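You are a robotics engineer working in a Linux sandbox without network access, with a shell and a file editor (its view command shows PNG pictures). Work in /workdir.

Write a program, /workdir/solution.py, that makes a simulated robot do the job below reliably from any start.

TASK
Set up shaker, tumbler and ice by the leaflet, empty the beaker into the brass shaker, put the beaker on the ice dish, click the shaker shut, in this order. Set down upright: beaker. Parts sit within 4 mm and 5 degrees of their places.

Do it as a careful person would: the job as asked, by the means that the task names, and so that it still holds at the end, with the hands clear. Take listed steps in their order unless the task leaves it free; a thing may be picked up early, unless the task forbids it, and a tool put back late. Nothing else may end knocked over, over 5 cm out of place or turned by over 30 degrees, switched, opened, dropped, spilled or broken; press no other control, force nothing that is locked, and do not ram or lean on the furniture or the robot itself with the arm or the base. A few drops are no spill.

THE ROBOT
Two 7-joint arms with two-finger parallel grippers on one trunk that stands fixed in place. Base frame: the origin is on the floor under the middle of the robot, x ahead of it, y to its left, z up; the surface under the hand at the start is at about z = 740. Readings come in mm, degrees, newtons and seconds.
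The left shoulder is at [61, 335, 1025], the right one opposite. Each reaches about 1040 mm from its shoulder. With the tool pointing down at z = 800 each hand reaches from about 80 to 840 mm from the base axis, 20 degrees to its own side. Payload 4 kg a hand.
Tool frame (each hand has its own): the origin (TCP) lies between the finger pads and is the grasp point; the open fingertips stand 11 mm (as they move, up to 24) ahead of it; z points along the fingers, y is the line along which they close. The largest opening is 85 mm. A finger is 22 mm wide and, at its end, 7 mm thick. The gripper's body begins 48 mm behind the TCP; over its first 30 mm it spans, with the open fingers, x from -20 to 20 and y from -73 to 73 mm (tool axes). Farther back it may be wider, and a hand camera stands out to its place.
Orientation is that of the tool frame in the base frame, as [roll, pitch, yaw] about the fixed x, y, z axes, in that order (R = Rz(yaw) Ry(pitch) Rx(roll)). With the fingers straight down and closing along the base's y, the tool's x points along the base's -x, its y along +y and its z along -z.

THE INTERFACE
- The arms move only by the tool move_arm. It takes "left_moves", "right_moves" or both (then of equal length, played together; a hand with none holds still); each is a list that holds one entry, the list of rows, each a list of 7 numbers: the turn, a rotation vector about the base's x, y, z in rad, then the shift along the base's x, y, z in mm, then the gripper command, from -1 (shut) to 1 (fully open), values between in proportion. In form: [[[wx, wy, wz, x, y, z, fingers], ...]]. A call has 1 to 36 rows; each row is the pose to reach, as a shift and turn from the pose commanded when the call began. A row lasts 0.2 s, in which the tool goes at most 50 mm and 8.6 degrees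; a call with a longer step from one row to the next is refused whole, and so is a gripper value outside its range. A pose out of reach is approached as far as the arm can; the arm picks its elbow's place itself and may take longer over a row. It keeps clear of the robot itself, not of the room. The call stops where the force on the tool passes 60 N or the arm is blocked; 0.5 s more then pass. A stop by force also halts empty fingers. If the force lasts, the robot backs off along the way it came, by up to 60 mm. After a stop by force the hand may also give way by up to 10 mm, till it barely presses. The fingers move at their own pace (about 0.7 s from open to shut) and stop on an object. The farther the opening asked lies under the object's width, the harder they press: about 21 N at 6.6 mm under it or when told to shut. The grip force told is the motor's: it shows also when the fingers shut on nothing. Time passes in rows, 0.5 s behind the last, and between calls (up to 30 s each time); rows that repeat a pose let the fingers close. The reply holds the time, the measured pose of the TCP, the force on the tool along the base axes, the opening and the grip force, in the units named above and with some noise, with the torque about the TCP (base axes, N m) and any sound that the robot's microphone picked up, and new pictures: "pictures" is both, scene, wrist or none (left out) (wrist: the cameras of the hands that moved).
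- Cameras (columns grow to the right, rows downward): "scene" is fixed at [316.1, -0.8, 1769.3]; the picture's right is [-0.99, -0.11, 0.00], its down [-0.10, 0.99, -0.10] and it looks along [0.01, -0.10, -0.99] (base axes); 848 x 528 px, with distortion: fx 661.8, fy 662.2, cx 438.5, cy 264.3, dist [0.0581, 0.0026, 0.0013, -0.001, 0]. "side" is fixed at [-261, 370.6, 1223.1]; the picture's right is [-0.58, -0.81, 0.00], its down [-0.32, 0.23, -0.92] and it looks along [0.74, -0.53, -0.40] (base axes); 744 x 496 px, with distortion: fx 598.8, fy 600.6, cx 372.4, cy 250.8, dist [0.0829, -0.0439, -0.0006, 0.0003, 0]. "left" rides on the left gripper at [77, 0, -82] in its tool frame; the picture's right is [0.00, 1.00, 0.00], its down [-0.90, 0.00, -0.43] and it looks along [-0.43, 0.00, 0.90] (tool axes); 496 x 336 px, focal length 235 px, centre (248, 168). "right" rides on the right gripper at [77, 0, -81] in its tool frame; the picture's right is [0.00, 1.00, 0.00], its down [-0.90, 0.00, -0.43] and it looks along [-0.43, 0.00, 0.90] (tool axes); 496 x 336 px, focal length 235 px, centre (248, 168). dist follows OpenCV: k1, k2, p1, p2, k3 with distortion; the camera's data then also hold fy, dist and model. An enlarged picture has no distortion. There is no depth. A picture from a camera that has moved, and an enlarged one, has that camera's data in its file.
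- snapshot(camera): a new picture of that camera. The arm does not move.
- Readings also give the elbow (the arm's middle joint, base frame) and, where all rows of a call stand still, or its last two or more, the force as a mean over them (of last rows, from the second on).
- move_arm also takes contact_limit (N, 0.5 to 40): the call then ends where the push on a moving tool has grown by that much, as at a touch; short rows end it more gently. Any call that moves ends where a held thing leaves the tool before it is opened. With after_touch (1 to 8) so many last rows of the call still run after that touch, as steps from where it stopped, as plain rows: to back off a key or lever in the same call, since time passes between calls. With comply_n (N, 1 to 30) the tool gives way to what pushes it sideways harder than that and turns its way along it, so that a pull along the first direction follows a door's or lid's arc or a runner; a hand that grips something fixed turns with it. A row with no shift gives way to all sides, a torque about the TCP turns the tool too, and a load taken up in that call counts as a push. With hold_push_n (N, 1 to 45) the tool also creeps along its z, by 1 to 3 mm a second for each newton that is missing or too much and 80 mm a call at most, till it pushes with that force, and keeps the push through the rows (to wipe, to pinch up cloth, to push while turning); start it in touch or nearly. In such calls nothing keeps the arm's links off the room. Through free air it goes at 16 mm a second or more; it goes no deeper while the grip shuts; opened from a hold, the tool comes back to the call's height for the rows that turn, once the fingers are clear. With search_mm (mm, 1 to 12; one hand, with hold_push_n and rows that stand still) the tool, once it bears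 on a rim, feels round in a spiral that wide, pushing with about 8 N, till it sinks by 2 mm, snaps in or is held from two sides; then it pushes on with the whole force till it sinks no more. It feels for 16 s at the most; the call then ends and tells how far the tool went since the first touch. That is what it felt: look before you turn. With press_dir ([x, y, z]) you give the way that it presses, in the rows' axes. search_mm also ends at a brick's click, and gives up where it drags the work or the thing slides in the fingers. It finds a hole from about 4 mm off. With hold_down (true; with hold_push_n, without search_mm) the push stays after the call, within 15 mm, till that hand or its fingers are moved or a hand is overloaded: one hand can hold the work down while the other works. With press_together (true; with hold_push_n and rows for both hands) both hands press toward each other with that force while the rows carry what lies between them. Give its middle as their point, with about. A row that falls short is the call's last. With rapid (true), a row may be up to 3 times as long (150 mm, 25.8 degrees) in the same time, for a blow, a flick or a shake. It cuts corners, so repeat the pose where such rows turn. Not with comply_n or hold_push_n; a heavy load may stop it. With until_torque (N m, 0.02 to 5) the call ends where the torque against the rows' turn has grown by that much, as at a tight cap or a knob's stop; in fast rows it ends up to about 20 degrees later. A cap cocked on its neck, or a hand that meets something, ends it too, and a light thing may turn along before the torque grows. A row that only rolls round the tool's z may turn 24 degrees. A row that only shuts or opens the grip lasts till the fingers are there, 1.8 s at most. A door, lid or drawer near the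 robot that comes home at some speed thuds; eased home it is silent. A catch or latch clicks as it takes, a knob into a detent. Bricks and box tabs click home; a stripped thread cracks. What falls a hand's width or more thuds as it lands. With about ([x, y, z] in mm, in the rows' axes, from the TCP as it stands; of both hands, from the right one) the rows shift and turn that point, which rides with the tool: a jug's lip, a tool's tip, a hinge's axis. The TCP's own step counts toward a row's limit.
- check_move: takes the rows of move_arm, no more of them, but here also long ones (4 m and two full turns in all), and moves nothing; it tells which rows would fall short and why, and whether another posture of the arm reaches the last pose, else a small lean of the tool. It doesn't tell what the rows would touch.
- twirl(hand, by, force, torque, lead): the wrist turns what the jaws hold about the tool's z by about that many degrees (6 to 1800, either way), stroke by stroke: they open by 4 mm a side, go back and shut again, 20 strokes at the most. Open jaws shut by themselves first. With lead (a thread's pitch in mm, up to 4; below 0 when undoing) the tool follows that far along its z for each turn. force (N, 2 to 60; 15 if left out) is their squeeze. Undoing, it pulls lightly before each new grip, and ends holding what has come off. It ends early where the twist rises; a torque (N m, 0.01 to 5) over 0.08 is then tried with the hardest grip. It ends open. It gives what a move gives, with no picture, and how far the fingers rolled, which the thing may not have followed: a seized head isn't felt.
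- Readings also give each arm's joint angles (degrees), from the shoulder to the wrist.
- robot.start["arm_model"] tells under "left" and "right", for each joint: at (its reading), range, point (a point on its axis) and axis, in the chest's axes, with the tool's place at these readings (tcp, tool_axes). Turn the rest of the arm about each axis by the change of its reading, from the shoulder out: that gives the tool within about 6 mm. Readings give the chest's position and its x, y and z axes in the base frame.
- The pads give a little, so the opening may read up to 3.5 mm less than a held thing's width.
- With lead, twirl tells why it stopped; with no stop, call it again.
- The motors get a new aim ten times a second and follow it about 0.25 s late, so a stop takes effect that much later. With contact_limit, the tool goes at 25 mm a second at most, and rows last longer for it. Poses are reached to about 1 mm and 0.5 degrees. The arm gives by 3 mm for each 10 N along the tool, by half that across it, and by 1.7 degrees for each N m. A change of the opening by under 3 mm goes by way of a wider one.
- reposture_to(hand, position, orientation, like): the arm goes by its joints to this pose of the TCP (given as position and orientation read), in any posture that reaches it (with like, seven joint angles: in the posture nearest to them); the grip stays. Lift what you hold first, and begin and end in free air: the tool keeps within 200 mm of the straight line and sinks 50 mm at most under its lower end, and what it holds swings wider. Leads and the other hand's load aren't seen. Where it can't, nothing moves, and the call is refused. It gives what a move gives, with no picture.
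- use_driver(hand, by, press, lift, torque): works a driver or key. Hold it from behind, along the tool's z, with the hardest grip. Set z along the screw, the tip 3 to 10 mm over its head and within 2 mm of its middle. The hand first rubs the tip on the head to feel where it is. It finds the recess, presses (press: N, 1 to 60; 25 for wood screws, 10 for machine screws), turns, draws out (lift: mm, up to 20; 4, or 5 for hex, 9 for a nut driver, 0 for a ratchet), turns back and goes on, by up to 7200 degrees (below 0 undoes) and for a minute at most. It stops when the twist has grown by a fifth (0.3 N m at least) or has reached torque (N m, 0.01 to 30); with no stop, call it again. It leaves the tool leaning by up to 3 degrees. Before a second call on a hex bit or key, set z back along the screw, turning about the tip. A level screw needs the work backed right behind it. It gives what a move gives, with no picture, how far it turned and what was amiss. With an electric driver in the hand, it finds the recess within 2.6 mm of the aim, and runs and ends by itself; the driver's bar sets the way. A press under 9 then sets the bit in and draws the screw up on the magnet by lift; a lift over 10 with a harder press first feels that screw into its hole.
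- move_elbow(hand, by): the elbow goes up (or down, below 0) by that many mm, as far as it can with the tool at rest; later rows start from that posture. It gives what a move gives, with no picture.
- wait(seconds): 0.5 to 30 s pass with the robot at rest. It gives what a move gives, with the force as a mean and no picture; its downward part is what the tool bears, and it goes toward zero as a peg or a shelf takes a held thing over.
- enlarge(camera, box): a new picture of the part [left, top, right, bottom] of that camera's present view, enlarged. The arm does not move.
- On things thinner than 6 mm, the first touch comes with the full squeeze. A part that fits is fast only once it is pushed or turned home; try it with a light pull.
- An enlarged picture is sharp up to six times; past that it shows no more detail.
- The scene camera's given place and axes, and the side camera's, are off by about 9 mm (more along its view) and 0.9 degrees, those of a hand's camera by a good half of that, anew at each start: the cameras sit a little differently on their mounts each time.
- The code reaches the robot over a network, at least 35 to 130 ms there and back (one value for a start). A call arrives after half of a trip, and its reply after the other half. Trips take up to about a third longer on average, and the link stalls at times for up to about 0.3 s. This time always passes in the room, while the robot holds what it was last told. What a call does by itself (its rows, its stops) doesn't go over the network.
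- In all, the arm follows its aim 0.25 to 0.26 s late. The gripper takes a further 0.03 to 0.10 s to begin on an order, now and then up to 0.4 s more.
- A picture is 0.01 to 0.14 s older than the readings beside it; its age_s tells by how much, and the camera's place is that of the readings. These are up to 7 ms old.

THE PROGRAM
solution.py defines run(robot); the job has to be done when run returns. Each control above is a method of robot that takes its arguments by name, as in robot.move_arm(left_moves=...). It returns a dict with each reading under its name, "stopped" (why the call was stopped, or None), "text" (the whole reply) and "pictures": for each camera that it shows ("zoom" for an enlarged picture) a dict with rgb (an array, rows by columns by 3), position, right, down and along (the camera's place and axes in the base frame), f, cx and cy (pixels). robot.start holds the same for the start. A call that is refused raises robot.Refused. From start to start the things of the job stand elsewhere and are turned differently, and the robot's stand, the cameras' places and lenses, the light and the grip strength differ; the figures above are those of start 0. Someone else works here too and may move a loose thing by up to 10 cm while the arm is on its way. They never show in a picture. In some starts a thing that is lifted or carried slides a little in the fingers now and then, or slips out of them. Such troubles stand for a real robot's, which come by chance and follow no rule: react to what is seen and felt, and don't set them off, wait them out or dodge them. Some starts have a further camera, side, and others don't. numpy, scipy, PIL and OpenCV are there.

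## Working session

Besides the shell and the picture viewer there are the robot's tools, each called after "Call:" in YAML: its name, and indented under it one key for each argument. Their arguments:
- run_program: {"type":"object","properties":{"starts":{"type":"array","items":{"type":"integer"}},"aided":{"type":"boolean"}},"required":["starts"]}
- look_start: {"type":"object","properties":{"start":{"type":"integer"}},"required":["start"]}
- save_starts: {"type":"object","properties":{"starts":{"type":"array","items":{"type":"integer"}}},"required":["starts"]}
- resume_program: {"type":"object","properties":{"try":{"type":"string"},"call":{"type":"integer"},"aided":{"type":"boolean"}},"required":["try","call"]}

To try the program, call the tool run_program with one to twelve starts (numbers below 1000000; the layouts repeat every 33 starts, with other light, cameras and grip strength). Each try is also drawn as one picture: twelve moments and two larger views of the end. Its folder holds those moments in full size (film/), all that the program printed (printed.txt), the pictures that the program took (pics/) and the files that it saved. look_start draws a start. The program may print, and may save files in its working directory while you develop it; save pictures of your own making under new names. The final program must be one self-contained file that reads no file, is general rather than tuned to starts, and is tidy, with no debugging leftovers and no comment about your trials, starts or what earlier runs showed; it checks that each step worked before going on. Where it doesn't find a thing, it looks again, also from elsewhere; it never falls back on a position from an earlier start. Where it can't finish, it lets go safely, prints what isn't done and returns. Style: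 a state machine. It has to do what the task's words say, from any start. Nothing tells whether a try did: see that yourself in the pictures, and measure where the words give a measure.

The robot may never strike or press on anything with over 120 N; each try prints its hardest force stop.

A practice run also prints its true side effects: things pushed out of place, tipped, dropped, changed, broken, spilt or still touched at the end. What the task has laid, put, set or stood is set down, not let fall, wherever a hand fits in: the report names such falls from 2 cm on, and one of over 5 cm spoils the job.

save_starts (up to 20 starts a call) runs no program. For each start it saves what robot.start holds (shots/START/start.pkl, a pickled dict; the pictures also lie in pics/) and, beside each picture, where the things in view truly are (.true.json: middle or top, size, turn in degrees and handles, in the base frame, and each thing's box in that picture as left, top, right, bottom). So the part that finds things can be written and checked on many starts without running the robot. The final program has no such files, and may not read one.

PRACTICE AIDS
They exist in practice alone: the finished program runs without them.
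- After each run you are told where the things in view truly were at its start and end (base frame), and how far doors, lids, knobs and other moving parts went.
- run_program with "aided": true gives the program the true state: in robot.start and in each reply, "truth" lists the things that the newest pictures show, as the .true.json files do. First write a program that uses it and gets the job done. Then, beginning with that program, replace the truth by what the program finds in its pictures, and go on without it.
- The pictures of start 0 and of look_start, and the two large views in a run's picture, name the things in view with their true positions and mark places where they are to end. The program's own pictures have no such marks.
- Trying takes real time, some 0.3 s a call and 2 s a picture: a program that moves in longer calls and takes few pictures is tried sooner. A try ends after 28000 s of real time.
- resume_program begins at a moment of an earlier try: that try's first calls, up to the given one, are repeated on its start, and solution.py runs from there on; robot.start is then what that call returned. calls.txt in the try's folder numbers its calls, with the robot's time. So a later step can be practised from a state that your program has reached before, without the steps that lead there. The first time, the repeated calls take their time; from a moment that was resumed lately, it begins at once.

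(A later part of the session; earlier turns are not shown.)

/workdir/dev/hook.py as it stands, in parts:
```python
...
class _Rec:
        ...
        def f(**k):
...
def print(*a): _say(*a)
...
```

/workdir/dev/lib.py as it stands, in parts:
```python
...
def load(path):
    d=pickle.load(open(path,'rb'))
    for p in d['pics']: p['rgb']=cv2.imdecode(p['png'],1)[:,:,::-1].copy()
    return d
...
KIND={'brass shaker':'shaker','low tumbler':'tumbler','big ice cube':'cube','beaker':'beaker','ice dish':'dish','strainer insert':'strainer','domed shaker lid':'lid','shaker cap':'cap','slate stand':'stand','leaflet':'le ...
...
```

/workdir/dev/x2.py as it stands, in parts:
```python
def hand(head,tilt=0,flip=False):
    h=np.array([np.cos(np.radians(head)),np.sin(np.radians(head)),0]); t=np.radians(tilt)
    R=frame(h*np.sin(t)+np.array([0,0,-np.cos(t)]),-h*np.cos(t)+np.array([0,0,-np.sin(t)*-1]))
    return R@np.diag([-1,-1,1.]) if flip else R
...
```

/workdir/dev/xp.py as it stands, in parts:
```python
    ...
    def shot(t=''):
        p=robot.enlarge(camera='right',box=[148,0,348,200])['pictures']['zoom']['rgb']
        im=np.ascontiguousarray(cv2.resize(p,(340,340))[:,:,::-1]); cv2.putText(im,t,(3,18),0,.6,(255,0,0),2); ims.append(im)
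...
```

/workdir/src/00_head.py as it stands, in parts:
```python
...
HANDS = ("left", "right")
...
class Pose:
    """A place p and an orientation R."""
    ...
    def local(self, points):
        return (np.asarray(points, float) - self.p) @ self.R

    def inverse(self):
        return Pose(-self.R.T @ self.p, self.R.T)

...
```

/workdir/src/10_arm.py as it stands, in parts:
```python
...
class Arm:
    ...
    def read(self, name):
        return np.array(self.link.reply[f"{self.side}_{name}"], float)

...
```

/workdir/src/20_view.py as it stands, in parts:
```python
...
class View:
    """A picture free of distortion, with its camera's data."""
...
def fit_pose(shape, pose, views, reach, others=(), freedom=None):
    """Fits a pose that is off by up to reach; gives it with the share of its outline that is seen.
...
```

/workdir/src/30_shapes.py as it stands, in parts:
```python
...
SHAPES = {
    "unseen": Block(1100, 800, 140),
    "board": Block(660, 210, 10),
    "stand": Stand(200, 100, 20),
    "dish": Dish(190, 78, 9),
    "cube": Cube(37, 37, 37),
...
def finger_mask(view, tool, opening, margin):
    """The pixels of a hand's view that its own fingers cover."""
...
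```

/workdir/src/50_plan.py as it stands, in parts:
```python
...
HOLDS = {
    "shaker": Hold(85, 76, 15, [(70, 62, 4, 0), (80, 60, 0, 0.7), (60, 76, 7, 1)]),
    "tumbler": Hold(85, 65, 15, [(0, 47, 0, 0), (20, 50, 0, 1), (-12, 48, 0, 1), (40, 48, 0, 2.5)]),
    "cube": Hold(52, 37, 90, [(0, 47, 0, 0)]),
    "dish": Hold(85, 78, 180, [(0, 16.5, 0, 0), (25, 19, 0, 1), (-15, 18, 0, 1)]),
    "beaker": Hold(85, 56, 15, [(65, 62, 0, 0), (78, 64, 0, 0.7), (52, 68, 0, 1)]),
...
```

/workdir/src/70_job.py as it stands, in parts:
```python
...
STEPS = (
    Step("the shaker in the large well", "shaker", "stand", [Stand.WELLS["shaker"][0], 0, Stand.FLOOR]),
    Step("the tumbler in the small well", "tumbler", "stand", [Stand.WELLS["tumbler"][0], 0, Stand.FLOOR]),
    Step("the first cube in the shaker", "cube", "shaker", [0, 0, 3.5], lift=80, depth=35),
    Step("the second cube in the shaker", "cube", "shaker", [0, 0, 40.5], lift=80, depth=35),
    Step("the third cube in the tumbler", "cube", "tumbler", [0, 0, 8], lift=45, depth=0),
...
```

Call:
run_program:
  starts: [3,5,8,12,16,17,22,23,24,26,29,30]
  aided: true

```text
start 3: the program ran to its end; ended at 644 s after 411 calls; force stops 0; side effects: none; picture: runs/016_start3/film.png
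truly, at the start (base frame, mm): brass shaker middle [645.0, 126.0, 777.0], turned -90.0 degrees; low tumbler middle [594.0, -229.0, 782.0], turned 24.0 degrees; big ice cube middle [405.0, 220.0, 772.0], turned -3.0 degrees; big ice cube middle [405.0, 158.0, 772.0], turned 4.0 degrees; big ice cube middle [405.0, 96.0, 772.0], turned -1.0 degrees; beaker middle [496.0, 235.0, 806.0], turned -109.0 degrees; ice dish middle [405.0, 158.0, 754.0], turned -90.0 degrees; strainer insert middle [522.0, -392.0, 763.0], turned 104.0 degrees; domed shaker lid middle [326.0, -160.0, 774.0], turned 54.0 degrees; shaker cap middle [350.0, -333.0, 758.0], turned -36.0 degrees; slate stand middle [468.0, -70.0, 760.0], turned -90.0 degrees; shaker board middle [468.0, -70.0, 745.0], turned -90.0 degrees
truly, at the end (base frame, mm): brass shaker middle [469.0, -22.0, 817.0], turned 86.0 degrees; low tumbler middle [469.0, -125.0, 794.0], turned 25.0 degrees; big ice cube middle [470.0, -123.0, 784.0], turned 89.0 degrees; big ice cube middle [469.0, -28.0, 817.0], turned -1.0 degrees; big ice cube middle [473.0, -21.0, 780.0], turned -1.0 degrees; beaker middle [406.0, 157.0, 810.0], turned -109.0 degrees; ice dish middle [405.0, 158.0, 754.0], turned -90.0 degrees; strainer insert middle [469.0, -22.0, 882.0], turned 134.0 degrees; domed shaker lid middle [469.0, -22.0, 896.0], turned 57.0 degrees; shaker cap middle [469.0, -22.0, 919.0], turned -19.0 degrees
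above its place
Trouble at 'let_down': the cap caught on something above its place
Trouble at 'let_down': the cap caught on something above its place
Trouble at 'let_down': the cap caught on something above its place
Trouble at 'let_down': the cap caught on something above its place
The job is done. real 997

start 5: the program ran to its end; ended at 589 s after 353 calls; force stops 0; side effects: none; picture: runs/016_start5/film.png
truly, at the start (base frame, mm): brass shaker middle [619.0, 143.0, 777.0], turned 106.0 degrees; low tumbler middle [573.0, -270.0, 776.0], turned 57.0 degrees; big ice cube middle [355.0, 220.0, 772.0], turned -3.0 degrees; big ice cube middle [355.0, 158.0, 772.0], turned 4.0 degrees; big ice cube middle [355.0, 96.0, 772.0], turned -1.0 degrees; beaker middle [487.0, 258.0, 806.0], turned -175.0 degrees; ice dish middle [355.0, 158.0, 754.0], turned -90.0 degrees; strainer insert middle [543.0, -412.0, 759.0], turned 43.0 degrees; domed shaker lid middle [544.0, -157.0, 776.0], turned -99.0 degrees; shaker cap middle [414.0, -399.0, 762.0], turned 38.0 degrees; slate stand middle [418.0, -70.0, 760.0], turned -90.0 degrees; shaker board middle [418.0, -70.0, 745.0], turned -90.0 degrees
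truly, at the end (base frame, mm): brass shaker middle [419.0, -23.0, 817.0], turned 34.0 degrees; low tumbler middle [418.0, -125.0, 794.0], turned 35.0 degrees; big ice cube middle [418.0, -127.0, 784.0], turned 0.0 degrees; big ice cube middle [423.0, -22.0, 817.0], turned -1.0 degrees; big ice cube middle [423.0, -23.0, 780.0], turned 0.0 degrees; beaker middle [356.0, 158.0, 810.0], turned 158.0 degrees; ice dish middle [355.0, 158.0, 754.0], turned -90.0 degrees; strainer insert middle [419.0, -23.0, 882.0], turned 64.0 degrees; domed shaker lid middle [419.0, -23.0, 896.0], turned -101.0 degrees; shaker cap middle [419.0, -23.0, 919.0], turned 45.0 degrees
Trouble at 'carry': the tumbler slipped out of the fingers
Trouble at 'let_down': the tumbler caught on something above its place
Trouble at 'let_down': the lid caught on something above its place
Trouble at 'let_down': the cap caught on something above its place
The job is done. real 963

start 8: the program did not end by itself; ended at 113 s after 117 calls; force stops 0; side effects: none; picture: runs/016_start8/film.png
truly, at the start (base frame, mm): brass shaker middle [466.0, 160.0, 809.0], turned -90.0 degrees; low tumbler middle [478.0, -263.0, 786.0], turned -90.0 degrees; big ice cube middle [355.0, 270.0, 768.0], turned -3.0 degrees; big ice cube middle [355.0, 208.0, 768.0], turned 4.0 degrees; big ice cube middle [355.0, 146.0, 768.0], turned -1.0 degrees; beaker middle [426.0, 262.0, 806.0], turned -15.0 degrees; ice dish middle [342.0, 367.0, 744.0], turned 173.0 degrees; strainer insert middle [568.0, -113.0, 753.0], turned -87.0 degrees; domed shaker lid middle [291.0, -332.0, 775.0], turned -170.0 degrees; shaker cap middle [390.0, -343.0, 762.0], turned 82.0 degrees; slate stand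 middle [418.0, -20.0, 760.0], turned -90.0 degrees; shaker board middle [418.0, -20.0, 745.0], turned -90.0 degrees
truly, at the end (base frame, mm): brass shaker middle [466.0, 160.0, 809.0], turned -90.0 degrees; low tumbler middle [478.0, -263.0, 786.0], turned -90.0 degrees; big ice cube middle [355.0, 270.0, 768.0], turned -3.0 degrees; big ice cube middle [355.0, 208.0, 768.0], turned 4.0 degrees; big ice cube middle [355.0, 146.0, 768.0], turned -1.0 degrees; beaker middle [426.0, 262.0, 806.0], turned -15.0 degrees; ice dish middle [342.0, 367.0, 744.0], turned 173.0 degrees; strainer insert middle [568.0, -113.0, 753.0], turned -87.0 degrees; domed shaker lid middle [291.0, -332.0, 775.0], turned -170.0 degrees; shaker cap middle [390.0, -343.0, 762.0], turned 82.0 degrees; slate stand middle [418.0, -20.0, 760.0], turned -90.0 degrees; shaker board middle [418.0, -20.0, 745.0], turned -90.0 degrees; leaflet middle [768.0, -96.0, 873.0], turned -86.0 degrees

start 12: the program ran to its end; ended at 540 s after 322 calls; force stops 0; side effects: none; picture: runs/016_start12/film.png
truly, at the start (base frame, mm): brass shaker middle [519.0, 39.0, 809.0], turned -140.0 degrees; low tumbler middle [560.0, -319.0, 776.0], turned -94.0 degrees; big ice cube middle [353.0, 120.0, 776.0], turned -3.0 degrees; big ice cube middle [353.0, 58.0, 776.0], turned 4.0 degrees; big ice cube middle [358.0, -3.0, 777.0], turned -1.0 degrees; beaker middle [427.0, 212.0, 796.0], turned 75.0 degrees; ice dish middle [325.0, 89.0, 754.0], turned -90.0 degrees; strainer insert middle [365.0, -538.0, 754.0], turned 92.0 degrees; domed shaker lid middle [277.0, -437.0, 775.0], turned -175.0 degrees; shaker cap middle [433.0, -455.0, 762.0], turned -19.0 degrees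; slate stand middle [418.0, -170.0, 760.0], turned -90.0 degrees; shaker board middle [418.0, -170.0, 745.0], turned -90.0 degrees; leaflet middle [745.0, -187.0, 873.0], turned -89.0 degrees
truly, at the end (base frame, mm): brass shaker middle [419.0, -122.0, 817.0], turned -156.0 degrees; low tumbler middle [419.0, -223.0, 794.0], turned -94.0 degrees; big ice cube middle [418.0, -224.0, 784.0], turned 0.0 degrees; big ice cube middle [424.0, -119.0, 817.0], turned 0.0 degrees; big ice cube middle [426.0, -122.0, 780.0], turned 1.0 degrees; beaker middle [328.0, 90.0, 810.0], turned 105.0 degrees; ice dish middle [325.0, 89.0, 754.0], turned -90.0 degrees; strainer insert middle [419.0, -122.0, 882.0], turned 104.0 degrees; domed shaker lid middle [419.0, -122.0, 896.0], turned -171.0 degrees; shaker cap middle [419.0, -122.0, 919.0], turned -19.0 degrees
Trouble at 'let_down': the shaker caught on something above its place
Trouble at 'let_down': the shaker caught on something above its place
Trouble at 'let_down': the shaker caught on something above its place
The job is done. real 848

start 16: the program ran to its end; ended at 199 s after 200 calls; force stops 0; side effects: none; picture: runs/016_start16/film.png
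truly, at the start (base frame, mm): brass shaker middle [684.0, -87.0, 777.0], turned -98.0 degrees; low tumbler middle [656.0, -154.0, 781.0], turned 171.0 degrees; big ice cube middle [455.0, 170.0, 768.0], turned -3.0 degrees; big ice cube middle [455.0, 108.0, 768.0], turned 4.0 degrees; big ice cube middle [455.0, 46.0, 768.0], turned -1.0 degrees; beaker middle [607.0, 174.0, 806.0], turned -176.0 degrees; ice dish middle [522.0, 77.0, 754.0], turned -88.0 degrees; strainer insert middle [483.0, -493.0, 753.0], turned 28.0 degrees; domed shaker lid middle [389.0, -141.0, 776.0], turned -84.0 degrees; shaker cap middle [657.0, -350.0, 752.0], turned 23.0 degrees
truly, at the end (base frame, mm): brass shaker middle [684.0, -87.0, 777.0], turned -98.0 degrees; low tumbler middle [656.0, -154.0, 781.0], turned 171.0 degrees; big ice cube middle [455.0, 170.0, 768.0], turned -3.0 degrees; big ice cube middle [455.0, 108.0, 768.0], turned 4.0 degrees; big ice cube middle [455.0, 46.0, 768.0], turned -1.0 degrees; beaker middle [607.0, 174.0, 806.0], turned -176.0 degrees; ice dish middle [522.0, 77.0, 754.0], turned -88.0 degrees; strainer insert middle [483.0, -493.0, 753.0], turned 28.0 degrees; domed shaker lid middle [389.0, -141.0, 776.0], turned -84.0 degrees; shaker cap middle [657.0, -350.0, 752.0], turned 23.0 degrees
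': there is no room to take the shaker
Trouble at 'choose': there is no room to take the shaker
Trouble at 'choose': there is no room to take the shaker
Trouble at 'choose': there is no room to take the shaker
Not done: the shaker in the large well; the tumbler in the small well; the first cube in t real 398

start 17: the program ran to its end; ended at 244 s after 262 calls; force stops 0; side effects: none; picture: runs/016_start17/film.png
truly, at the start (base frame, mm): brass shaker middle [548.0, 72.0, 809.0], turned -78.0 degrees; low tumbler middle [589.0, -284.0, 783.0], turned 107.0 degrees; big ice cube middle [404.0, 172.0, 776.0], turned -3.0 degrees; big ice cube middle [408.0, 82.0, 768.0], turned 2.0 degrees; big ice cube middle [405.0, 45.0, 768.0], turned 0.0 degrees; beaker middle [568.0, 251.0, 796.0], turned -96.0 degrees; ice dish middle [425.0, 214.0, 754.0], turned -82.0 degrees; strainer insert middle [585.0, -169.0, 761.0], turned 82.0 degrees; domed shaker lid middle [515.0, -487.0, 774.0], turned -172.0 degrees; shaker cap middle [319.0, -419.0, 752.0], turned -5.0 degrees; slate stand middle [468.0, -120.0, 760.0], turned -90.0 degrees; shaker board middle [468.0, -120.0, 745.0], turned -90.0 degrees
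truly, at the end (base frame, mm): brass shaker middle [548.0, 72.0, 809.0], turned -78.0 degrees; low tumbler middle [589.0, -284.0, 783.0], turned 107.0 degrees; big ice cube middle [404.0, 172.0, 776.0], turned -3.0 degrees; big ice cube middle [408.0, 82.0, 768.0], turned 2.0 degrees; big ice cube middle [405.0, 45.0, 768.0], turned 0.0 degrees; beaker middle [568.0, 251.0, 796.0], turned -96.0 degrees; ice dish middle [425.0, 214.0, 754.0], turned -82.0 degrees; strainer insert middle [585.0, -169.0, 761.0], turned 82.0 degrees; domed shaker lid middle [515.0, -487.0, 774.0], turned -172.0 degrees; shaker cap middle [319.0, -419.0, 752.0], turned -5.0 degrees
 is not seen well
Trouble at 'survey': the stand is not seen well
Trouble at 'survey': the stand is not seen well
Trouble at 'survey': the stand is not seen well
Trouble at 'survey': the stand is not seen well
Not done: the shaker in the large well; the tumbler in the small well; the first cube in t real 414

start 22: the program ran to its end; ended at 228 s after 178 calls; force stops 0; side effects: none; picture: runs/016_start22/film.png
truly, at the start (base frame, mm): brass shaker middle [592.0, 204.0, 802.0], turned -139.0 degrees; low tumbler middle [540.0, -73.0, 783.0], turned -115.0 degrees; big ice cube middle [355.0, 320.0, 772.0], turned -3.0 degrees; big ice cube middle [355.0, 258.0, 772.0], turned 4.0 degrees; big ice cube middle [355.0, 196.0, 772.0], turned -1.0 degrees; beaker middle [470.0, 405.0, 796.0], turned 136.0 degrees; ice dish middle [355.0, 258.0, 754.0], turned -90.0 degrees; strainer insert middle [282.0, -168.0, 759.0], turned 122.0 degrees; domed shaker lid middle [356.0, -337.0, 774.0], turned -153.0 degrees; shaker cap middle [285.0, -53.0, 752.0], turned 41.0 degrees
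truly, at the end (base frame, mm): brass shaker middle [417.0, 78.0, 817.0], turned 103.0 degrees; low tumbler middle [626.0, -58.0, 776.0], turned -119.0 degrees; big ice cube middle [355.0, 320.0, 772.0], turned -3.0 degrees; big ice cube middle [355.0, 258.0, 772.0], turned 4.0 degrees; big ice cube middle [355.0, 196.0, 772.0], turned -1.0 degrees; beaker middle [470.0, 405.0, 796.0], turned 136.0 degrees; ice dish middle [355.0, 258.0, 754.0], turned -90.0 degrees; strainer insert middle [282.0, -168.0, 759.0], turned 122.0 degrees; domed shaker lid middle [356.0, -337.0, 774.0], turned -153.0 degrees; shaker cap middle [285.0, -53.0, 752.0], turned 41.0 degrees; leaflet middle [776.0, 18.0, 873.0], turned -74.0 degrees; slate stand middle [418.0, 30.0, 760.0], turned -90.0 degrees; shaker board middle [418.0, 30.0, 745.0], turned -90.0 degrees
The tumbler is not where it was.
Traceback (most recent call last):
  File "solution.py", line 1940, in run
    else: Job(_ real 391

start 23: the program ran to its end; ended at 558 s after 333 calls; force stops 0; side effects: none; picture: runs/016_start23/film.png
truly, at the start (base frame, mm): brass shaker middle [516.0, 60.0, 809.0], turned -90.0 degrees; low tumbler middle [572.0, -201.0, 786.0], turned 95.0 degrees; big ice cube middle [430.0, 167.0, 768.0], turned -161.0 degrees; big ice cube middle [435.0, 115.0, 768.0], turned -161.0 degrees; big ice cube middle [405.0, 46.0, 768.0], turned -1.0 degrees; beaker middle [518.0, 238.0, 796.0], turned -76.0 degrees; ice dish middle [349.0, 91.0, 752.0], turned 84.0 degrees; strainer insert middle [570.0, -364.0, 763.0], turned 115.0 degrees; domed shaker lid middle [435.0, -467.0, 776.0], turned -17.0 degrees; shaker cap middle [348.0, -171.0, 758.0], turned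 81.0 degrees; slate stand middle [468.0, -120.0, 760.0], turned -90.0 degrees; shaker board middle [468.0, -120.0, 745.0], turned -90.0 degrees
truly, at the end (base frame, mm): brass shaker middle [468.0, -72.0, 817.0], turned -91.0 degrees; low tumbler middle [467.0, -174.0, 794.0], turned 53.0 degrees; big ice cube middle [468.0, -174.0, 784.0], turned 123.0 degrees; big ice cube middle [470.0, -67.0, 817.0], turned -131.0 degrees; big ice cube middle [465.0, -71.0, 780.0], turned 1.0 degrees; beaker middle [379.0, 93.0, 810.0], turned -71.0 degrees; ice dish middle [380.0, 92.0, 754.0], turned 84.0 degrees; strainer insert middle [467.0, -72.0, 882.0], turned 118.0 degrees; domed shaker lid middle [468.0, -72.0, 896.0], turned -5.0 degrees; shaker cap middle [468.0, -72.0, 919.0], turned 73.0 degrees
Trouble at 'let_down': the cap caught on something above its place
The job is done. real 903

start 24: the program ran to its end; ended at 524 s after 337 calls; force stops 0; side effects: none; picture: runs/016_start24/film.png
truly, at the start (base frame, mm): brass shaker middle [602.0, 100.0, 804.0], turned -66.0 degrees; low tumbler middle [593.0, -250.0, 782.0], turned 168.0 degrees; big ice cube middle [469.0, 298.0, 758.0], turned 11.0 degrees; big ice cube middle [336.0, 192.0, 772.0], turned 12.0 degrees; big ice cube middle [412.0, 134.0, 772.0], turned 39.0 degrees; beaker middle [616.0, 198.0, 796.0], turned -86.0 degrees; ice dish middle [375.0, 166.0, 754.0], turned -46.0 degrees; strainer insert middle [602.0, -365.0, 759.0], turned 163.0 degrees; domed shaker lid middle [399.0, -297.0, 779.0], turned 78.0 degrees; shaker cap middle [350.0, -77.0, 758.0], turned 121.0 degrees
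truly, at the end (base frame, mm): brass shaker middle [469.0, -22.0, 817.0], turned -49.0 degrees; low tumbler middle [469.0, -124.0, 794.0], turned 170.0 degrees; big ice cube middle [472.0, -18.0, 780.0], turned 2.0 degrees; big ice cube middle [469.0, -25.0, 817.0], turned -1.0 degrees; big ice cube middle [468.0, -125.0, 784.0], turned 90.0 degrees; beaker middle [375.0, 166.0, 810.0], turned -90.0 degrees; ice dish middle [375.0, 166.0, 754.0], turned -46.0 degrees; strainer insert middle [469.0, -23.0, 882.0], turned 171.0 degrees; domed shaker lid middle [469.0, -22.0, 896.0], turned 78.0 degrees; shaker cap middle [469.0, -22.0, 919.0], turned 63.0 degrees
The job is done. real 850

start 26: the program ran to its end; ended at 663 s after 495 calls; force stops 0; side effects: none; picture: runs/016_start26/film.png
truly, at the start (base frame, mm): brass shaker middle [518.0, 187.0, 799.0], turned 82.0 degrees; low tumbler middle [493.0, -10.0, 782.0], turned -94.0 degrees; big ice cube middle [304.0, 320.0, 776.0], turned -3.0 degrees; big ice cube middle [304.0, 258.0, 776.0], turned 5.0 degrees; big ice cube middle [344.0, 222.0, 772.0], turned 10.0 degrees; beaker middle [459.0, 327.0, 806.0], turned 151.0 degrees; ice dish middle [332.0, 271.0, 754.0], turned -89.0 degrees; strainer insert middle [412.0, -309.0, 761.0], turned -112.0 degrees; domed shaker lid middle [230.0, -120.0, 775.0], turned -178.0 degrees; shaker cap middle [504.0, -134.0, 752.0], turned 12.0 degrees; slate stand middle [368.0, 30.0, 760.0], turned -90.0 degrees; shaker board middle [368.0, 30.0, 745.0], turned -90.0 degrees
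truly, at the end (base frame, mm): brass shaker middle [369.0, 77.0, 817.0], turned 80.0 degrees; low tumbler middle [368.0, -23.0, 794.0], turned -108.0 degrees; big ice cube middle [369.0, 77.0, 780.0], turned 0.0 degrees; big ice cube middle [370.0, 78.0, 817.0], turned 0.0 degrees; big ice cube middle [368.0, -23.0, 784.0], turned -90.0 degrees; beaker middle [453.0, 330.0, 806.0], turned 151.0 degrees; ice dish middle [332.0, 271.0, 754.0], turned -89.0 degrees; strainer insert middle [412.0, -310.0, 761.0], turned -112.0 degrees; domed shaker lid middle [230.0, -120.0, 775.0], turned -178.0 degrees; shaker cap middle [504.0, -134.0, 752.0], turned 12.0 degrees
re is no way to pour from this grip
Trouble at 'pour': there is no way to pour from this grip
Trouble at 'pour': there is no way to pour from this grip
Trouble at 'pour': there is no way to pour from this grip
Not done: the beaker emptied into the shaker and stood on the dish; the strainer in the sh real 943

start 29: the program ran to its end; ended at 820 s after 600 calls; force stops 0; side effects: none; picture: runs/016_start29/film.png
truly, at the start (base frame, mm): brass shaker middle [612.0, 2.0, 777.0], turned 116.0 degrees; low tumbler middle [516.0, -258.0, 786.0], turned 176.0 degrees; big ice cube middle [356.0, 124.0, 768.0], turned 2.0 degrees; big ice cube middle [358.0, 84.0, 768.0], turned -8.0 degrees; big ice cube middle [363.0, 25.0, 772.0], turned -31.0 degrees; beaker middle [512.0, 153.0, 806.0], turned 148.0 degrees; ice dish middle [342.0, 18.0, 754.0], turned -5.0 degrees; strainer insert middle [453.0, -515.0, 760.0], turned -106.0 degrees; domed shaker lid middle [280.0, -324.0, 775.0], turned 82.0 degrees; shaker cap middle [297.0, -225.0, 758.0], turned -147.0 degrees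; slate stand middle [418.0, -170.0, 760.0], turned -90.0 degrees; shaker board middle [418.0, -170.0, 745.0], turned -90.0 degrees
truly, at the end (base frame, mm): brass shaker middle [417.0, -122.0, 817.0], turned 49.0 degrees; low tumbler middle [419.0, -225.0, 794.0], turned 131.0 degrees; big ice cube middle [422.0, -117.0, 817.0], turned 1.0 degrees; big ice cube middle [419.0, -224.0, 784.0], turned -1.0 degrees; big ice cube middle [422.0, -126.0, 780.0], turned 2.0 degrees; beaker middle [343.0, 18.0, 810.0], turned 130.0 degrees; ice dish middle [342.0, 18.0, 754.0], turned -5.0 degrees; strainer insert middle [417.0, -122.0, 882.0], turned -77.0 degrees; domed shaker lid middle [417.0, -122.0, 896.0], turned 93.0 degrees; shaker cap middle [417.0, -122.0, 919.0], turned -139.0 degrees
 of the fingers
Trouble at 'let_down': the cap caught on something above its place
Trouble at 'let_down': the cap caught on something above its place
Trouble at 'let_down': the cap caught on something above its place
Trouble at 'let_down': the cap caught on something above its place
The job is done. real 1285

start 30: the program ran to its end; ended at 321 s after 217 calls; force stops 0; side effects: none; picture: runs/016_start30/film.png
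truly, at the start (base frame, mm): brass shaker middle [799.0, 102.0, 796.0], turned 87.0 degrees; low tumbler middle [748.0, -45.0, 781.0], turned 164.0 degrees; big ice cube middle [555.0, 270.0, 772.0], turned -3.0 degrees; big ice cube middle [555.0, 208.0, 772.0], turned 4.0 degrees; big ice cube middle [555.0, 146.0, 772.0], turned -1.0 degrees; beaker middle [716.0, 275.0, 806.0], turned 79.0 degrees; ice dish middle [555.0, 208.0, 754.0], turned -90.0 degrees; strainer insert middle [760.0, -289.0, 754.0], turned 161.0 degrees; domed shaker lid middle [480.0, -304.0, 775.0], turned -103.0 degrees; shaker cap middle [645.0, -392.0, 752.0], turned -87.0 degrees
truly, at the end (base frame, mm): brass shaker middle [618.0, 27.0, 817.0], turned 85.0 degrees; low tumbler middle [618.0, -73.0, 794.0], turned -160.0 degrees; big ice cube middle [616.0, 25.0, 780.0], turned 1.0 degrees; big ice cube middle [616.0, 27.0, 817.0], turned 0.0 degrees; big ice cube middle [491.0, 83.0, 758.0], turned -1.0 degrees; beaker middle [716.0, 275.0, 806.0], turned 79.0 degrees; ice dish middle [555.0, 208.0, 754.0], turned -90.0 degrees; strainer insert middle [760.0, -289.0, 754.0], turned 161.0 degrees; domed shaker lid middle [480.0, -304.0, 775.0], turned -103.0 degrees; shaker cap middle [645.0, -392.0, 752.0], turned -87.0 degrees
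e at 'recover': the arm fell short
Trouble at 'recover': the arm fell short
Trouble at 'recover': the arm fell short
Trouble at 'recover': the arm fell short
Trouble at setting down: the arm finds no way there
Not done: the third cube in the tumbler; the ice dish lying level; the beaker emptied into real 488
```

```bash
cd /workdir && ls runs/016_start8; tail -3 runs/016_start8/calls.txt; cat runs/016_start8/printed.txt; echo ---22; tail -32 runs/016_start22/log.txt | cut -c1-200; echo ---17; cut -c1-150 runs/016_start17/log.txt | head -14; echo ---30; grep -n "" runs/016_start30/log.txt | tail -32 | cut -c1-170
```

```text
calls.txt
film
film.png
pics
printed.txt
solution.py
115 112.8 s enlarge
116 112.9 s enlarge
117 113.0 s enlarge
---22
[154s #132] choose shaker left grip [-5.9  1.6 79.5] head -187 lean 19
  #135 hover True 0.46 moved [-0.7  0.   0. ] err[ 0.   1.7 -1.6] t48/48
  #142 held 0.54 w77.6 prior err[-0.1 -0.9  0.7] t0/0 fit err[ 1.1  2.2 -0.3] t1/0
   #145 stopped in row 10 (left hand): TOUCH's line, as far along as t [] [420.9  81.5 838.9] [-0.3  0.3  0.3] 77.6
  #145 down [ 0.4 -0.1  0.7] head 60
   reposture left
   reposture left
[207s #155]  check 0.49 off [-2.3 -0.   0. ] err[-0.9  1.3 -0.2] t0/0 free 0.53 err[-0.9  2.6  0.9] t1/0
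Done: the shaker in the large well
[214s #157] choose tumbler right grip [ 0.  0. 47.] head -193 lean 15
  #160 hover False 0.09 moved [-5.3 11.7 -0. ] err[-91.3  -7.4   5.5] t15/0
The tumbler is not where it was.
[227s #178] stock stand 1.00 [418.  31. 760.] t0 | leaflet 0.32 [740. -57. 806.] t0 | dish 0.73 [357. 258. 755.] t0 | beaker 0.54 [469. 406. 795.] t0 | lid 0.56 [ 356. -338.  770.] t8 | strainer 0.67 
Traceback (most recent call last):
  File "solution.py", line 1940, in run
    else: Job(_Rec(robot)).run()
          ~~~~~~~~~~~~~~~~~~~~^^
  File "solution.py", line 1520, in run
    state = state()
  File "solution.py", line 1926, in new
    return old(j)
  File "solution.py", line 1882, in new
    r=old(self,*a,**k); return r
  File "solution.py", line 1651, in choose
    variety = np.random.default_rng(self.tries).uniform(0, 1.5 * max(0, self.tries - 1), len(ways))
              ~~~~~~~~~~~~~~~~~~~~~^^^^^^^^^^^^
  File "numpy/random/_generator.pyx", line 5082, in numpy.random._generator.default_rng
  File "numpy/random/_pcg64.pyx", line 123, in numpy.random._pcg64.PCG64.__init__
  File "numpy/random/bit_generator.pyx", line 535, in numpy.random.bit_generator.BitGenerator.__init__
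  File "numpy/random/bit_generator.pyx", line 307, in numpy.random.bit_generator.SeedSequence.__init__
TypeError: SeedSequence expects int or sequence of ints for entropy not 0.5

---17
   check: left hand would fall short: row 8, 9, 10 (row 8: joint 6, 7 at its end (1 is at the shoulder); short by 23.0 mm and 128.0 degrees; another p
   reposture left
   check: right hand would fall short: row 7, 8, 9, 10 (row 7: joint 6, 7 at its end (1 is at the shoulder); short by 11.0 mm and 96.0 degrees; anothe
   reposture right
calib right [ 3.  -8.2 -0.4] [-0.3 -0.8 -1.3] None None
Trouble at 'survey': the stand is not seen well
calib right [ 2.7 -8.9  0.3] [-0.5 -0.8 -1.2] None None
Trouble at 'survey': the stand is not seen well
   reposture right
calib right [  0.8 -13.4  -1.1] [-1.4 -0.4 -0.4] None None
Trouble at 'survey': the stand is not seen well
calib right [ 3.2 -8.   0.8] [-0.4 -0.8 -1.1] None None
Trouble at 'survey': the stand is not seen well
calib right [  2.1 -12.   -0.2] [-1.  -0.7 -0.5] None None
---30
29:  #140 down [0.1 0.  0.6] head -135
30:[204s #148]  check 0.66 off [ 0.3  0.3 -0. ] err[-0.6  0.2 -0.7] t0/0 free 0.81 err[-0.6  0.4 -2.3] t1/0
31:Done: the tumbler in the small well
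32:[210s #150] choose cube 2 left grip [ 0.  0. 47.] head 88 lean 0
33:  #153 hover True 0.57 moved [-0.3  0.3 -0. ] err[-1.2  0.4  0.5] t0/0 y0
34:  #160 held 0.73 w36.6 prior err[-0.3  0.5 -0.8] t0/0 y0 fit err[-1.1  0.6 -2.5] t1/0 y-0
35:  #164 down [ 0.1 -0.2 -0.1] head -269
36:[238s #169]  check 0.73 off [-2.2 -2.1  0. ] err[-0.6  0.4 -0.2] t0/0 y0 free 0.66 err[-1.7 -0.3  6.1] t5/0 y0
37:Done: the first cube in the shaker
38:[238s #169] choose cube 3 left grip [ 0.  0. 47.] head -266 lean 0
39:  #172 hover True 0.59 moved [-0.1 -1.3 -0. ] err[-1.   0.1  0.5] t0/0 y0
40:  #179 held 0.74 w37.1 prior err[-0.3  1.1  0.6] t0/0 y0 fit err[-1.1  1.4 -1.4] t1/0 y-0
41:  #183 down [-0.8  0.4 -0.6] head -270
42:[266s #188]  check 0.68 off [-2.4  0.2  0. ] err[-0.8  0.7 -0.2] t0/0 y1 free 0.72 err[-2.   1.2  7.7] t4/0 y0
43:Done: the second cube in the shaker
44:[270s #190] choose cube 1 right grip [ 0.  0. 47.] head -91 lean 0
45:  #193 hover True 0.72 moved [ 1.1 -1.2  0. ] err[ 0.3 -0.2  0.5] t0/0 y0
46:   REFUSED reposture_to it found no way there; nothing moved
47:Trouble at 'carry': the arm finds no way there
48:   REFUSED reposture_to it found no way there; nothing moved
49:Trouble at 'carry': the arm finds no way there
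50:   REFUSED reposture_to it found no way there; nothing moved
51:Trouble at 'carry': the arm finds no way there
52:Trouble at 'recover': the arm fell short
53:Trouble at 'recover': the arm fell short
54:Trouble at 'recover': the arm fell short
55:Trouble at 'recover': the arm fell short
56:   REFUSED reposture_to it found no way there; nothing moved
57:Trouble at setting down: the arm finds no way there
58:   #213  ['heard: thud'] [490.3  81.9 896.8] [ 0.6 -0.1  0. ] 84.6
59:   reposture right
60:Not done: the third cube in the tumbler; the ice dish lying level; the beaker emptied into the shaker and stood on the dish; the strainer in the shaker; the lid clicke
```

```bash
cd /workdir && for s in 3 5 12 29; do echo "--- $s"; grep -B3 -A0 "caught on\|slipped" runs/016_start$s/log.txt | grep -v "^--" | sed "s/stopped in row . (.* hand): TOUCH.*\[\] //" | cut -c1-130; done
```

```text
--- 3
  #101 held 0.58 w76.0 prior err[-1.9 -1.4  2.2] t0/0 fit err[ 2.2  2.6 -1. ] t1/0
   #104 [464.9 -25.4 826.9] [-0.7 -0.5 -2.6] 76.0
  #104 down [-0.1  0.6  5.8] head 45
Trouble at 'let_down': the shaker caught on something above its place
  #108 held 0.61 w76.0 prior err[ 2.2  2.3 -0.6] t0/1 fit err[ 2.6  2.6 -0.5] t0/1
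   #111 [464.5 -25.5 827.9] [ 2.   0.2 -1.8] 76.0
  #111 down [-0.2  0.7  6.9] head 45
Trouble at 'let_down': the shaker caught on something above its place
  #115 held 0.62 w76.0 prior err[ 3.3  2.1 -0.5] t0/1 fit err[ 3.   1.9 -0.5] t0/1
   #118 [463.  -27.5 830.7] [ 0.7  0.5 -2. ] 76.0
  #118 down [-2.  -1.5  9.6] head 45
Trouble at 'let_down': the shaker caught on something above its place
  #122 held 0.60 w76.0 prior err[ 2.5  2.9 -0.3] t1/1 fit err[ 3.1  3.2 -0.2] t0/1
   #125 [467.8 -25.7 827.8] [-1.6  2.2 -1.6] 76.0
  #125 down [3.4 0.6 6.7] head 45
Trouble at 'let_down': the shaker caught on something above its place
  #290 held 0.56 w39.5 prior err[-1.1 -0.6 -1.9] t0/0 fit err[-0.6 -1.6 -2.2] t1/0
   #293 stopped in row 10 (right hand): TOUCH's line, as far along as  [] [467.  -21.8 936.1] [-0.5  0.1 -0.2] 39.5
  #293 down [0.1 0.2 7. ] head -165
Trouble at 'let_down': the lid caught on something above its place
  #320 held 0.70 w46.5 prior err[-1.2  0.2 -2.3] t0/3 fit err[-3.3  0.1 -2.1] t2/3
   #323 [475.1 -24.  952.5] [-0.7  0.   0.3] 46.5
  #323 down [ 1.1  0.6 16.2] head -195
Trouble at 'let_down': the cap caught on something above its place
  #327 held 0.71 w46.5 prior err[-2.8  0.6 -1.8] t0/1 fit err[-2.9  0.4 -2.4] t1/1
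   #330 [474.5 -22.8 952.5] [ 0.1 -0.5  0.5] 46.5
  #330 down [ 0.6  1.3 15.5] head -195
Trouble at 'let_down': the cap caught on something above its place
  #334 held 0.72 w46.5 prior err[-2.9  0.2 -3.1] t0/0 fit err[-2.8  0.2 -2.9] t0/0
   #337 [473.  -25.2 952.7] [-0.6 -0.1  0.8] 46.5
  #337 down [-0.7 -1.1 15.9] head -195
Trouble at 'let_down': the cap caught on something above its place
  #341 held 0.70 w46.5 prior err[-2.7 -0.1 -2.8] t0/0 fit err[-3.1 -0.  -3. ] t1/0
   #344 [475.6 -24.3 952.7] [-0.1 -0.6  0.4] 46.5
  #344 down [ 1.7 -0.1 15.6] head -195
Trouble at 'let_down': the cap caught on something above its place
  #348 held 0.70 w46.5 prior err[-2.8 -0.1 -2.4] t0/1 fit err[-2.6 -0.3 -2.2] t2/1
   #351 [472.5 -21.1 952.4] [ 0.   0.5 -0.6] 46.5
  #351 down [-0.7  2.7 15.3] head -195
Trouble at 'let_down': the cap caught on something above its place
  #389 held 0.72 w45.8 prior err[ 0.5 -0.2 -2.9] t0/0 fit err[-1.7 -1.9 -3.5] t0/0
   #392 [472.  -22.  954.9] [ 0.5  0.1 -0.4] 45.8
  #392 down [ 0.9  0.4 15.5] head -165
Trouble at 'let_down': the cap caught on something above its place
--- 5
[189s #116] choose tumbler right grip [ 0.  0. 47.] head -240 lean 0
  #119 hover True 0.68 moved [-0.1  0.7 -0. ] err[-0.6  0.3 -0.5] t0/0
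   #125 stopped in row 11 (right hand): the held thing left the tool; the commanded pose is now th [] [ 417.  -124.5  838.8] [-0.6
Trouble at 'carry': the tumbler slipped out of the fingers
  #155 held 0.73 w65.0 prior err[-0.   0.4 -0.8] t0/0 fit err[-0.6  2.1 -1.5] t1/0
   #158 [ 417.8 -125.7  811.6] [ 0.4  0.2 -1.3] 65.0
  #158 down [-0.3  0.8  6. ] head -240
Trouble at 'let_down': the tumbler caught on something above its place
  #299 held 0.49 w39.5 prior err[ 0.6  0.3 -1.8] t0/0 fit err[-1.3 -0.5 -1.9] t0/0
   #302 stopped in row 10 (right hand): TOUCH's line, as far along as  [] [420.  -21.8 936.9] [ 0.2 -0.5 -1.7] 39.5
  #302 down [0.8 0.9 8. ] head -150
Trouble at 'let_down': the lid caught on something above its place
  #330 held 0.68 w47.3 prior err[-0.6 -0.5 -3. ] t0/3 fit err[-2.9 -0.2 -2.8] t2/3
   #333 [420.7 -23.5 949.1] [-1.1  0.   0.9] 47.3
  #333 down [ 0.8 -0.1 10.4] head -180
Trouble at 'let_down': the cap caught on something above its place
--- 12
  #102 held 0.60 w75.7 prior err[ 2.8  3.1 -0.2] t0/0 fit err[ 2.   2.5 -0.5] t1/0
   #105 [ 421.7 -117.4  827.2] [ 1.7  1.3 -2.7] 75.7
  #105 down [-0.5  0.8  5.7] head 45
Trouble at 'let_down': the shaker caught on something above its place
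  #109 held 0.59 w75.7 prior err[ 2.   2.  -0.7] t0/1 fit err[ 2.4  1.7 -1.1] t1/1
   #112 [ 423.1 -118.3  828. ] [ 0.2  0.7 -2.8] 75.7
  #112 down [ 1.2 -0.4  6.2] head 45
Trouble at 'let_down': the shaker caught on something above its place
  #116 held 0.57 w75.7 prior err[ 2.5  2.1 -0.7] t0/0 fit err[ 2.3  2.  -0.6] t0/0
   #119 [ 421.  -119.6  830. ] [ 0.2  0.7 -2.3] 75.7
  #119 down [-1.1 -1.8  8.3] head 45
Trouble at 'let_down': the shaker caught on something above its place
--- 29
  #102 held 0.61 w75.8 prior err[0.6 0.7 0.4] t0/2 fit err[1.  1.7 0.2] t1/2
   #105 [ 417.3 -122.6  824.9] [-0.2 -0.1 -4.3] 75.8
  #105 down [ 0.1 -0.3  6.9] head 45
Trouble at 'let_down': the shaker caught on something above its place
  #134 held 0.65 w63.5 prior err[-0.4  0.7  0.1] t0/0 fit err[-1.4  3.1 -0.7] t2/0
   #137 [ 418.3 -225.4  815.9] [-0.2  0.  -0.8] 63.5
  #137 down [-0.1 -0.1 10.2] head -240
Trouble at 'let_down': the tumbler caught on something above its place
  #141 held 0.67 w63.5 prior err[-0.8  3.2 -0.9] t0/2 fit err[-0.8  3.1 -1. ] t0/2
   #144 [ 418.2 -225.2  815.6] [-0.5  0.4 -0.8] 63.5
  #144 down [-0.3  0.   9.8] head -240
Trouble at 'let_down': the tumbler caught on something above its place
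  #148 held 0.68 w63.5 prior err[-1.9  2.8 -1.1] t0/2 fit err[-1.7  2.9 -0.8] t0/2
   #151 [ 417.3 -227.6  817.2] [-0.2  0.2 -2.4] 63.5
  #151 down [-1.  -2.2 11.7] head -240
Trouble at 'let_down': the tumbler caught on something above its place
  #155 held 0.67 w63.5 prior err[-1.1  3.6 -1.2] t0/2 fit err[-1.3  3.4 -1.1] t1/2
   #158 [ 420.7 -225.5  816.8] [0.3 0.3 0. ] 63.5
  #158 down [ 2.2 -0.3 11.4] head -240
Trouble at 'let_down': the tumbler caught on something above its place
Done: the strainer in the shaker
[561s #363] choose lid right grip [ 3.6  0.  63.5] head -180 lean 7
  #366 hover True 0.47 moved [-0.6  0.2 -0. ] err[-1.   0.8 -1.4] t8/8
Trouble at 'grasp': the lid slipped out of the fingers
  #444 held 0.59 w40.0 prior err[-1.9 -0.3 -1.2] t0/1 fit err[-1.7  0.6 -1.4] t2/1
   #447 stopped in row 10 (right hand): TOUCH's line, as far along as  [] [ 419.1 -121.4  939.5] [-0.5  0.5 -1.4] 40.0
  #447 down [1.4 0.8 8.9] head -165
Trouble at 'let_down': the lid caught on something above its place
[683s #467] choose cap left grip [ 0.  0. 32.] head -194 lean 17
  #470 hover True 0.59 moved [-0.6 -1.5 -0. ] err[-0.4 -0.1 -1.8] t17/16
   #474 stopped in row 1 (left hand): the held thing left the tool; the commanded pose is now the  [] [ 290.  -226.4  799.9] [ 0.7
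Trouble at 'grasp': the cap slipped out of the fingers
  #556 held 0.71 w46.0 prior err[ 2.1 -0.5 -0.1] t0/0 fit err[-3.2  1.  -2.7] t1/0
   #559 [ 421.4 -123.3  956.5] [0.1 0.4 1.6] 46.0
  #559 down [ 0.1 -0.3 15. ] head -195
Trouble at 'let_down': the cap caught on something above its place
  #563 held 0.66 w46.0 prior err[-2.5  0.3 -3.1] t0/0 fit err[-2.8  0.3 -3.1] t0/0
   #566 [ 421.2 -123.4  955.6] [-0.7  0.   0.8] 46.0
  #566 down [-0.2 -0.5 14. ] head -195
Trouble at 'let_down': the cap caught on something above its place
  #570 held 0.71 w46.0 prior err[-2.9  0.1 -2.9] t0/1 fit err[-2.8  0.2 -2.9] t2/1
   #573 [ 419.8 -124.8  957. ] [-0.1  1.1 -0.1] 46.0
  #573 down [-0.8 -2.  15.3] head -195
Trouble at 'let_down': the cap caught on something above its place
  #577 held 0.70 w46.0 prior err[-2.6  1.  -3.6] t0/0 fit err[-2.8  0.6 -3.8] t0/0
   #580 [ 423.6 -122.2  957. ] [ 0.1 -0.8  0.7] 46.0
  #580 down [ 2.7  0.2 15.1] head -195
Trouble at 'let_down': the cap caught on something above its place
```

```bash
cd /workdir && cat >> dev/lib.py <<'E'

import io,zlib
def loads(data):
    class U(pickle.Unpickler):
        def persistent_load(s,i):
            return None if i=='robot' else globals()[i[2:]] if i[0]=='c' else STEPS[int(i[2:])] if i[0]=='s' else SHAPES[i[2:]] if i[0]=='h' else np.zeros(*eval(i[2:]))
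    return U(io.BytesIO(zlib.decompress(data))).load()
class Run:
    """All enlarged pictures of a run, with tool pose, truth and the state they were taken in."""
    def __init__(s,name):
        s.name=name; L=pickle.load(open(f'/workdir/runs/{name}/log.pkl','rb')); s.L=L; s.ck=L.get('ck',[])
        files=sorted(glob.glob(f'/workdir/runs/{name}/pics/*_zoom.png'),key=lambda f:int(f.split('/')[-1].split('_')[0])); s.shots=[]; last=dict(L['start'])
        for i,(n,k,r) in enumerate(L['log']):
            if isinstance(r,str): continue
            last.update(r)
            if n=='enlarge' and k['camera'] in HANDS:
                side=k['camera']; ck=[c for c in s.ck if c[0]<=i]
                s.shots.append(dict(call=i+1,side=side,file=files[len(s.shots)] if len(s.shots)<len(files) else None,pic=r['pictures']['zoom'],box=k['box'],truth=r.get('truth',[]),width=last[side+'_grip_width'],
                    tool=Pose(last[side+'_position'],Rotation.from_euler('xyz',last[side+'_orientation'],degrees=True).as_matrix()),ck=ck[-1] if ck else None,state=ck[-1][1] if ck else 'survey'))
        s.job=loads(s.ck[0][3]) if s.ck else None
        s.mount={a:getattr(s.job,a).mount for a in HANDS} if s.job else {a:Pose() for a in HANDS}
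    def picture(s,shot): return dict(shot['pic'],rgb=cv2.imread(shot['file'])[:,:,::-1].copy())
    def view(s,shot,margin=2.5):
        v=View(s.picture(shot),s.mount[shot['side']]); v.hidden=finger_mask(v,shot['tool'],shot['width'],margin); return v
    def wide(s,four,margin=7):
        P=[s.picture(a) for a in four]; p=dict(P[0],rgb=np.vstack([np.hstack([P[0]['rgb'],P[1]['rgb']]),np.hstack([P[2]['rgb'],P[3]['rgb']])]))
        v=View(p,s.mount[four[0]['side']]); v.hidden=finger_mask(v,four[0]['tool'],four[0]['width'],margin); v.shot=four[0]; return v
    def survey(s,side):
        A=[a for a in s.shots if a['side']==side][:24]; return [s.wide(A[i:i+4]) for i in range(0,24,4)]
def true_of(shot,kind,near):
    T=[t for t in shot['truth'] if KIND.get(t['name'])==kind]
    return min(T,key=lambda t:np.linalg.norm(np.array(t['centre'])-near)) if T else None
E
cat > dev/t14.py <<'E'
exec(open('/workdir/dev/lib.py').read())
rows=[]
for name in sys.argv[1:]:
    r=Run(name); seen=set(); out=[]
    for sh in r.shots:
        if sh['state']!='carry': continue
        j=loads(sh['ck'][3]); held=j.hand.held; key=(j.name,)
        if key in seen: continue
        seen.add(key)
        v=r.view(sh); v.told=sh['tool'].inverse()@v.told
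        pose,score=fit_pose(held.shape,held.pose,[v],3,freedom=[4,0.3,4,0.5,5,0.5])
        t=true_of(sh,held.kind,sh['tool'].p); c=sh['tool'].local(np.array(t['centre'],float))
        e=pose(held.shape.middle)-c; e0=held.centre-c
        rows.append((name,sh['side'],held.kind,e,e0)); out.append(f"{sh['side'][0]} {held.kind[:4]}[{e[0]:.1f} {e[1]:.1f} {e[2]:.1f}]")
    print(name[4:],' '.join(out))
for k in HOLDS:
    E=np.array([r[3] for r in rows if r[2]==k]);E0=np.array([r[4] for r in rows if r[2]==k])
    if len(E): print(k,len(E),'fit',E.mean(0),E.std(0),'prior',E0.mean(0),E0.std(0))
E
python3 dev/t14.py $(cd runs; ls -d 016_start{3,5,12,22,23,24,26,29,30}); grep -h calib runs/016_start{3,5,12,16,22,23,24,26,29,30}/log.txt
```

```text
start12 l shak[-1.6 0.3 -2.8] r tumb[0.9 -0.4 0.9] r cube[-0.9 0.3 -0.3] r cube[-0.9 -0.1 -0.8] r cube[-2.3 0.2 0.6] r beak[-1.0 -0.6 -0.2] r stra[-0.3 -0.3 -0.5] r lid[-1.1 -0.1 1.1] r cap[-3.0 0.7 2.6]
start22 l shak[-1.4 0.1 -2.0]
start23 l shak[-0.6 0.4 -0.0] r tumb[-0.8 -0.6 0.3] r cube[0.5 0.4 1.1] r cube[-0.3 0.8 1.0] r cube[-0.3 0.2 0.8] l dish[1.0 0.3 0.1] l beak[-2.2 1.0 -0.6] r stra[-0.8 -0.4 0.2] r lid[-0.5 -0.3 2.1] l cap[-2.2 0.2 3.8]
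start24 r shak[-0.8 -0.2 0.5] r tumb[-0.0 -0.2 1.5] l cube[0.6 -0.2 1.2] l cube[0.0 -0.9 1.4] l cube[2.6 -0.4 -6.5] l beak[-2.0 -1.6 0.0] r stra[-0.9 1.0 1.0] r lid[-1.8 1.0 1.8] r cap[-4.4 -0.3 3.4]
start26 r shak[-0.0 0.2 0.8] l tumb[-2.4 0.6 1.6] l cube[0.4 1.2 1.0] l cube[-0.9 0.6 2.5] l cube[-0.8 1.3 1.3] l beak[-1.6 1.5 0.0]
start29 l shak[-0.1 0.5 -1.9] r tumb[-3.4 -0.4 0.7] r cube[0.5 -0.0 0.5] r cube[-0.0 -0.2 0.4] r cube[-0.3 -0.2 0.9] l beak[-1.3 0.6 -0.2] r stra[-1.7 -0.7 1.7] r lid[-1.1 -1.0 1.8] l cap[-3.3 -0.1 2.7]
start3 l shak[-2.1 0.7 -0.2] r tumb[-2.2 -0.2 2.0] r cube[-1.8 0.1 0.9] l cube[-0.2 -1.1 0.8] l cube[0.3 -0.9 1.1] l beak[-1.8 -0.4 -0.0] r stra[3.8 -0.7 1.2] r lid[-1.0 1.4 2.2] r cap[-2.5 0.7 2.9]
start30 l shak[-0.5 0.1 -2.5] r tumb[-0.4 -0.0 1.3] l cube[-0.6 1.1 2.5] l cube[-1.4 1.1 1.4]
start5 l shak[-1.4 -0.5 -0.8] r tumb[-2.2 -0.6 1.5] r cube[-0.6 0.4 1.4] l cube[0.3 0.5 1.7] l cube[1.1 -0.3 0.8] l beak[-1.8 0.3 1.9] r stra[-1.6 -0.1 -0.2] r lid[-1.4 -0.2 1.9] r cap[-2.9 0.2 2.8]
shaker 9 fit [-0.95  0.17 -0.99] [0.67 0.34 1.27] prior [-0.27 -0.   -0.98] [1.49 0.31 1.79]
tumbler 8 fit [-1.31 -0.23  1.22] [1.34 0.38 0.52] prior [-0.02 -0.19  1.39] [1.31 0.13 0.87]
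cube 23 fit [-0.21  0.17  0.68] [1.   0.66 1.68] prior [ 0.22 -0.03 -0.75] [1.41 0.31 2.45]
dish 1 fit [0.97 0.27 0.06] [0. 0. 0.] prior [ 0.15 -0.49 -2.8 ] [0. 0. 0.]
beaker 7 fit [-1.68  0.13  0.14] [0.38 0.97 0.76] prior [-1.71  0.07  0.18] [0.49 0.92 0.73]
strainer 6 fit [-0.24 -0.17  0.56] [1.89 0.58 0.8 ] prior [ 0.1 -0.2  0.7] [2.87 0.22 1.16]
lid 6 fit [-1.14  0.12  1.81] [0.38 0.82 0.34] prior [0.15 0.14 1.38] [1.83 0.18 0.82]
cap 6 fit [-3.08  0.24  3.02] [0.7  0.39 0.41] prior [-1.03  0.11  1.43] [1.67 0.31 1.46]
calib right [-5.5  3.2 -2. ] [ 0.2 -0.   0.1] [468.4 -70.8 750. ] 90.02
calib left [-2.  -4.9 -4.6] [-0.4 -0.2 -0.2] [469.1 -70.1 750. ] 90.01
calib right [1.7 1.2 3. ] [-0.2 -0.5 -0.1] [417.4 -69.9 750. ] 90.15
calib left [ 1.5  1.6 -1.5] [ 0.6  0.4 -0.4] [417.4 -71.1 750. ] 89.95
calib right [-2.5  0.1  2. ] [ 0.  -0.2  0.3] [ 418.4 -170.   750. ] 90.03
calib left [ 3.6 -2.4 -4.1] [-0.1 -0.4 -0. ] [ 418.8 -169.5  750. ] 90.04
calib right [ 1.  -0.3  6.7] [ 0.1  0.  -0.2] [ 518.8 -118.8  750. ] 90.16
calib left [-1.1  2.2  8.1] [-0.2  0.1 -0. ] [ 517.8 -119.   750. ] 89.94
calib right [ 1.7  4.2 -6.2] [-0.2  0.1 -0. ] [418.7  30.9 750. ] 90.11
calib left [-4.5 -0.4 -0.6] [ 0.2 -0.  -0.4] [418.3  31.3 750. ] 89.97
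calib right [-1.1  2.3 -5.8] [ 0.4  0.2 -0.1] [ 468.3 -118.4  750. ] 90.14
calib left [-0.5 -2.5 -1.1] [-0.   0.   0.2] [ 467.6 -118.8  750. ] 90.09
calib right [ 1.6 -3.1 -0.3] [-0.4 -0.4 -0.4] [467.7 -70.8 750. ] 90.04
calib left [ 0.9 -0.1 10.2] [ 0.1 -0.2  0.3] [468.8 -70.  750. ] 90.0
calib right [-0.2 -0.9  3.3] [ 0.1 -0.3  0.1] [367.5  30.7 750. ] 90.05
calib left [0.9 1.6 0.6] [0.4 0.3 0.1] [367.   29.9 750. ] 89.98
calib right [ 0.1  0.6 12.1] [-0.  -0.5  0.2] [ 418.1 -168.8  750. ] 90.06
calib left [3.4 0.2 0.6] [-0.3 -0.3  0.4] [ 417.6 -169.3  750. ] 90.03
calib right [ 3.6 -1.5  4.1] [0.1 0.1 0.8] [617.8 -19.  750. ] 90.03
calib left [-4.   5.1  2.7] [ 0.5  0.4 -0.3] [617.  -19.1 750. ] 90.03
```

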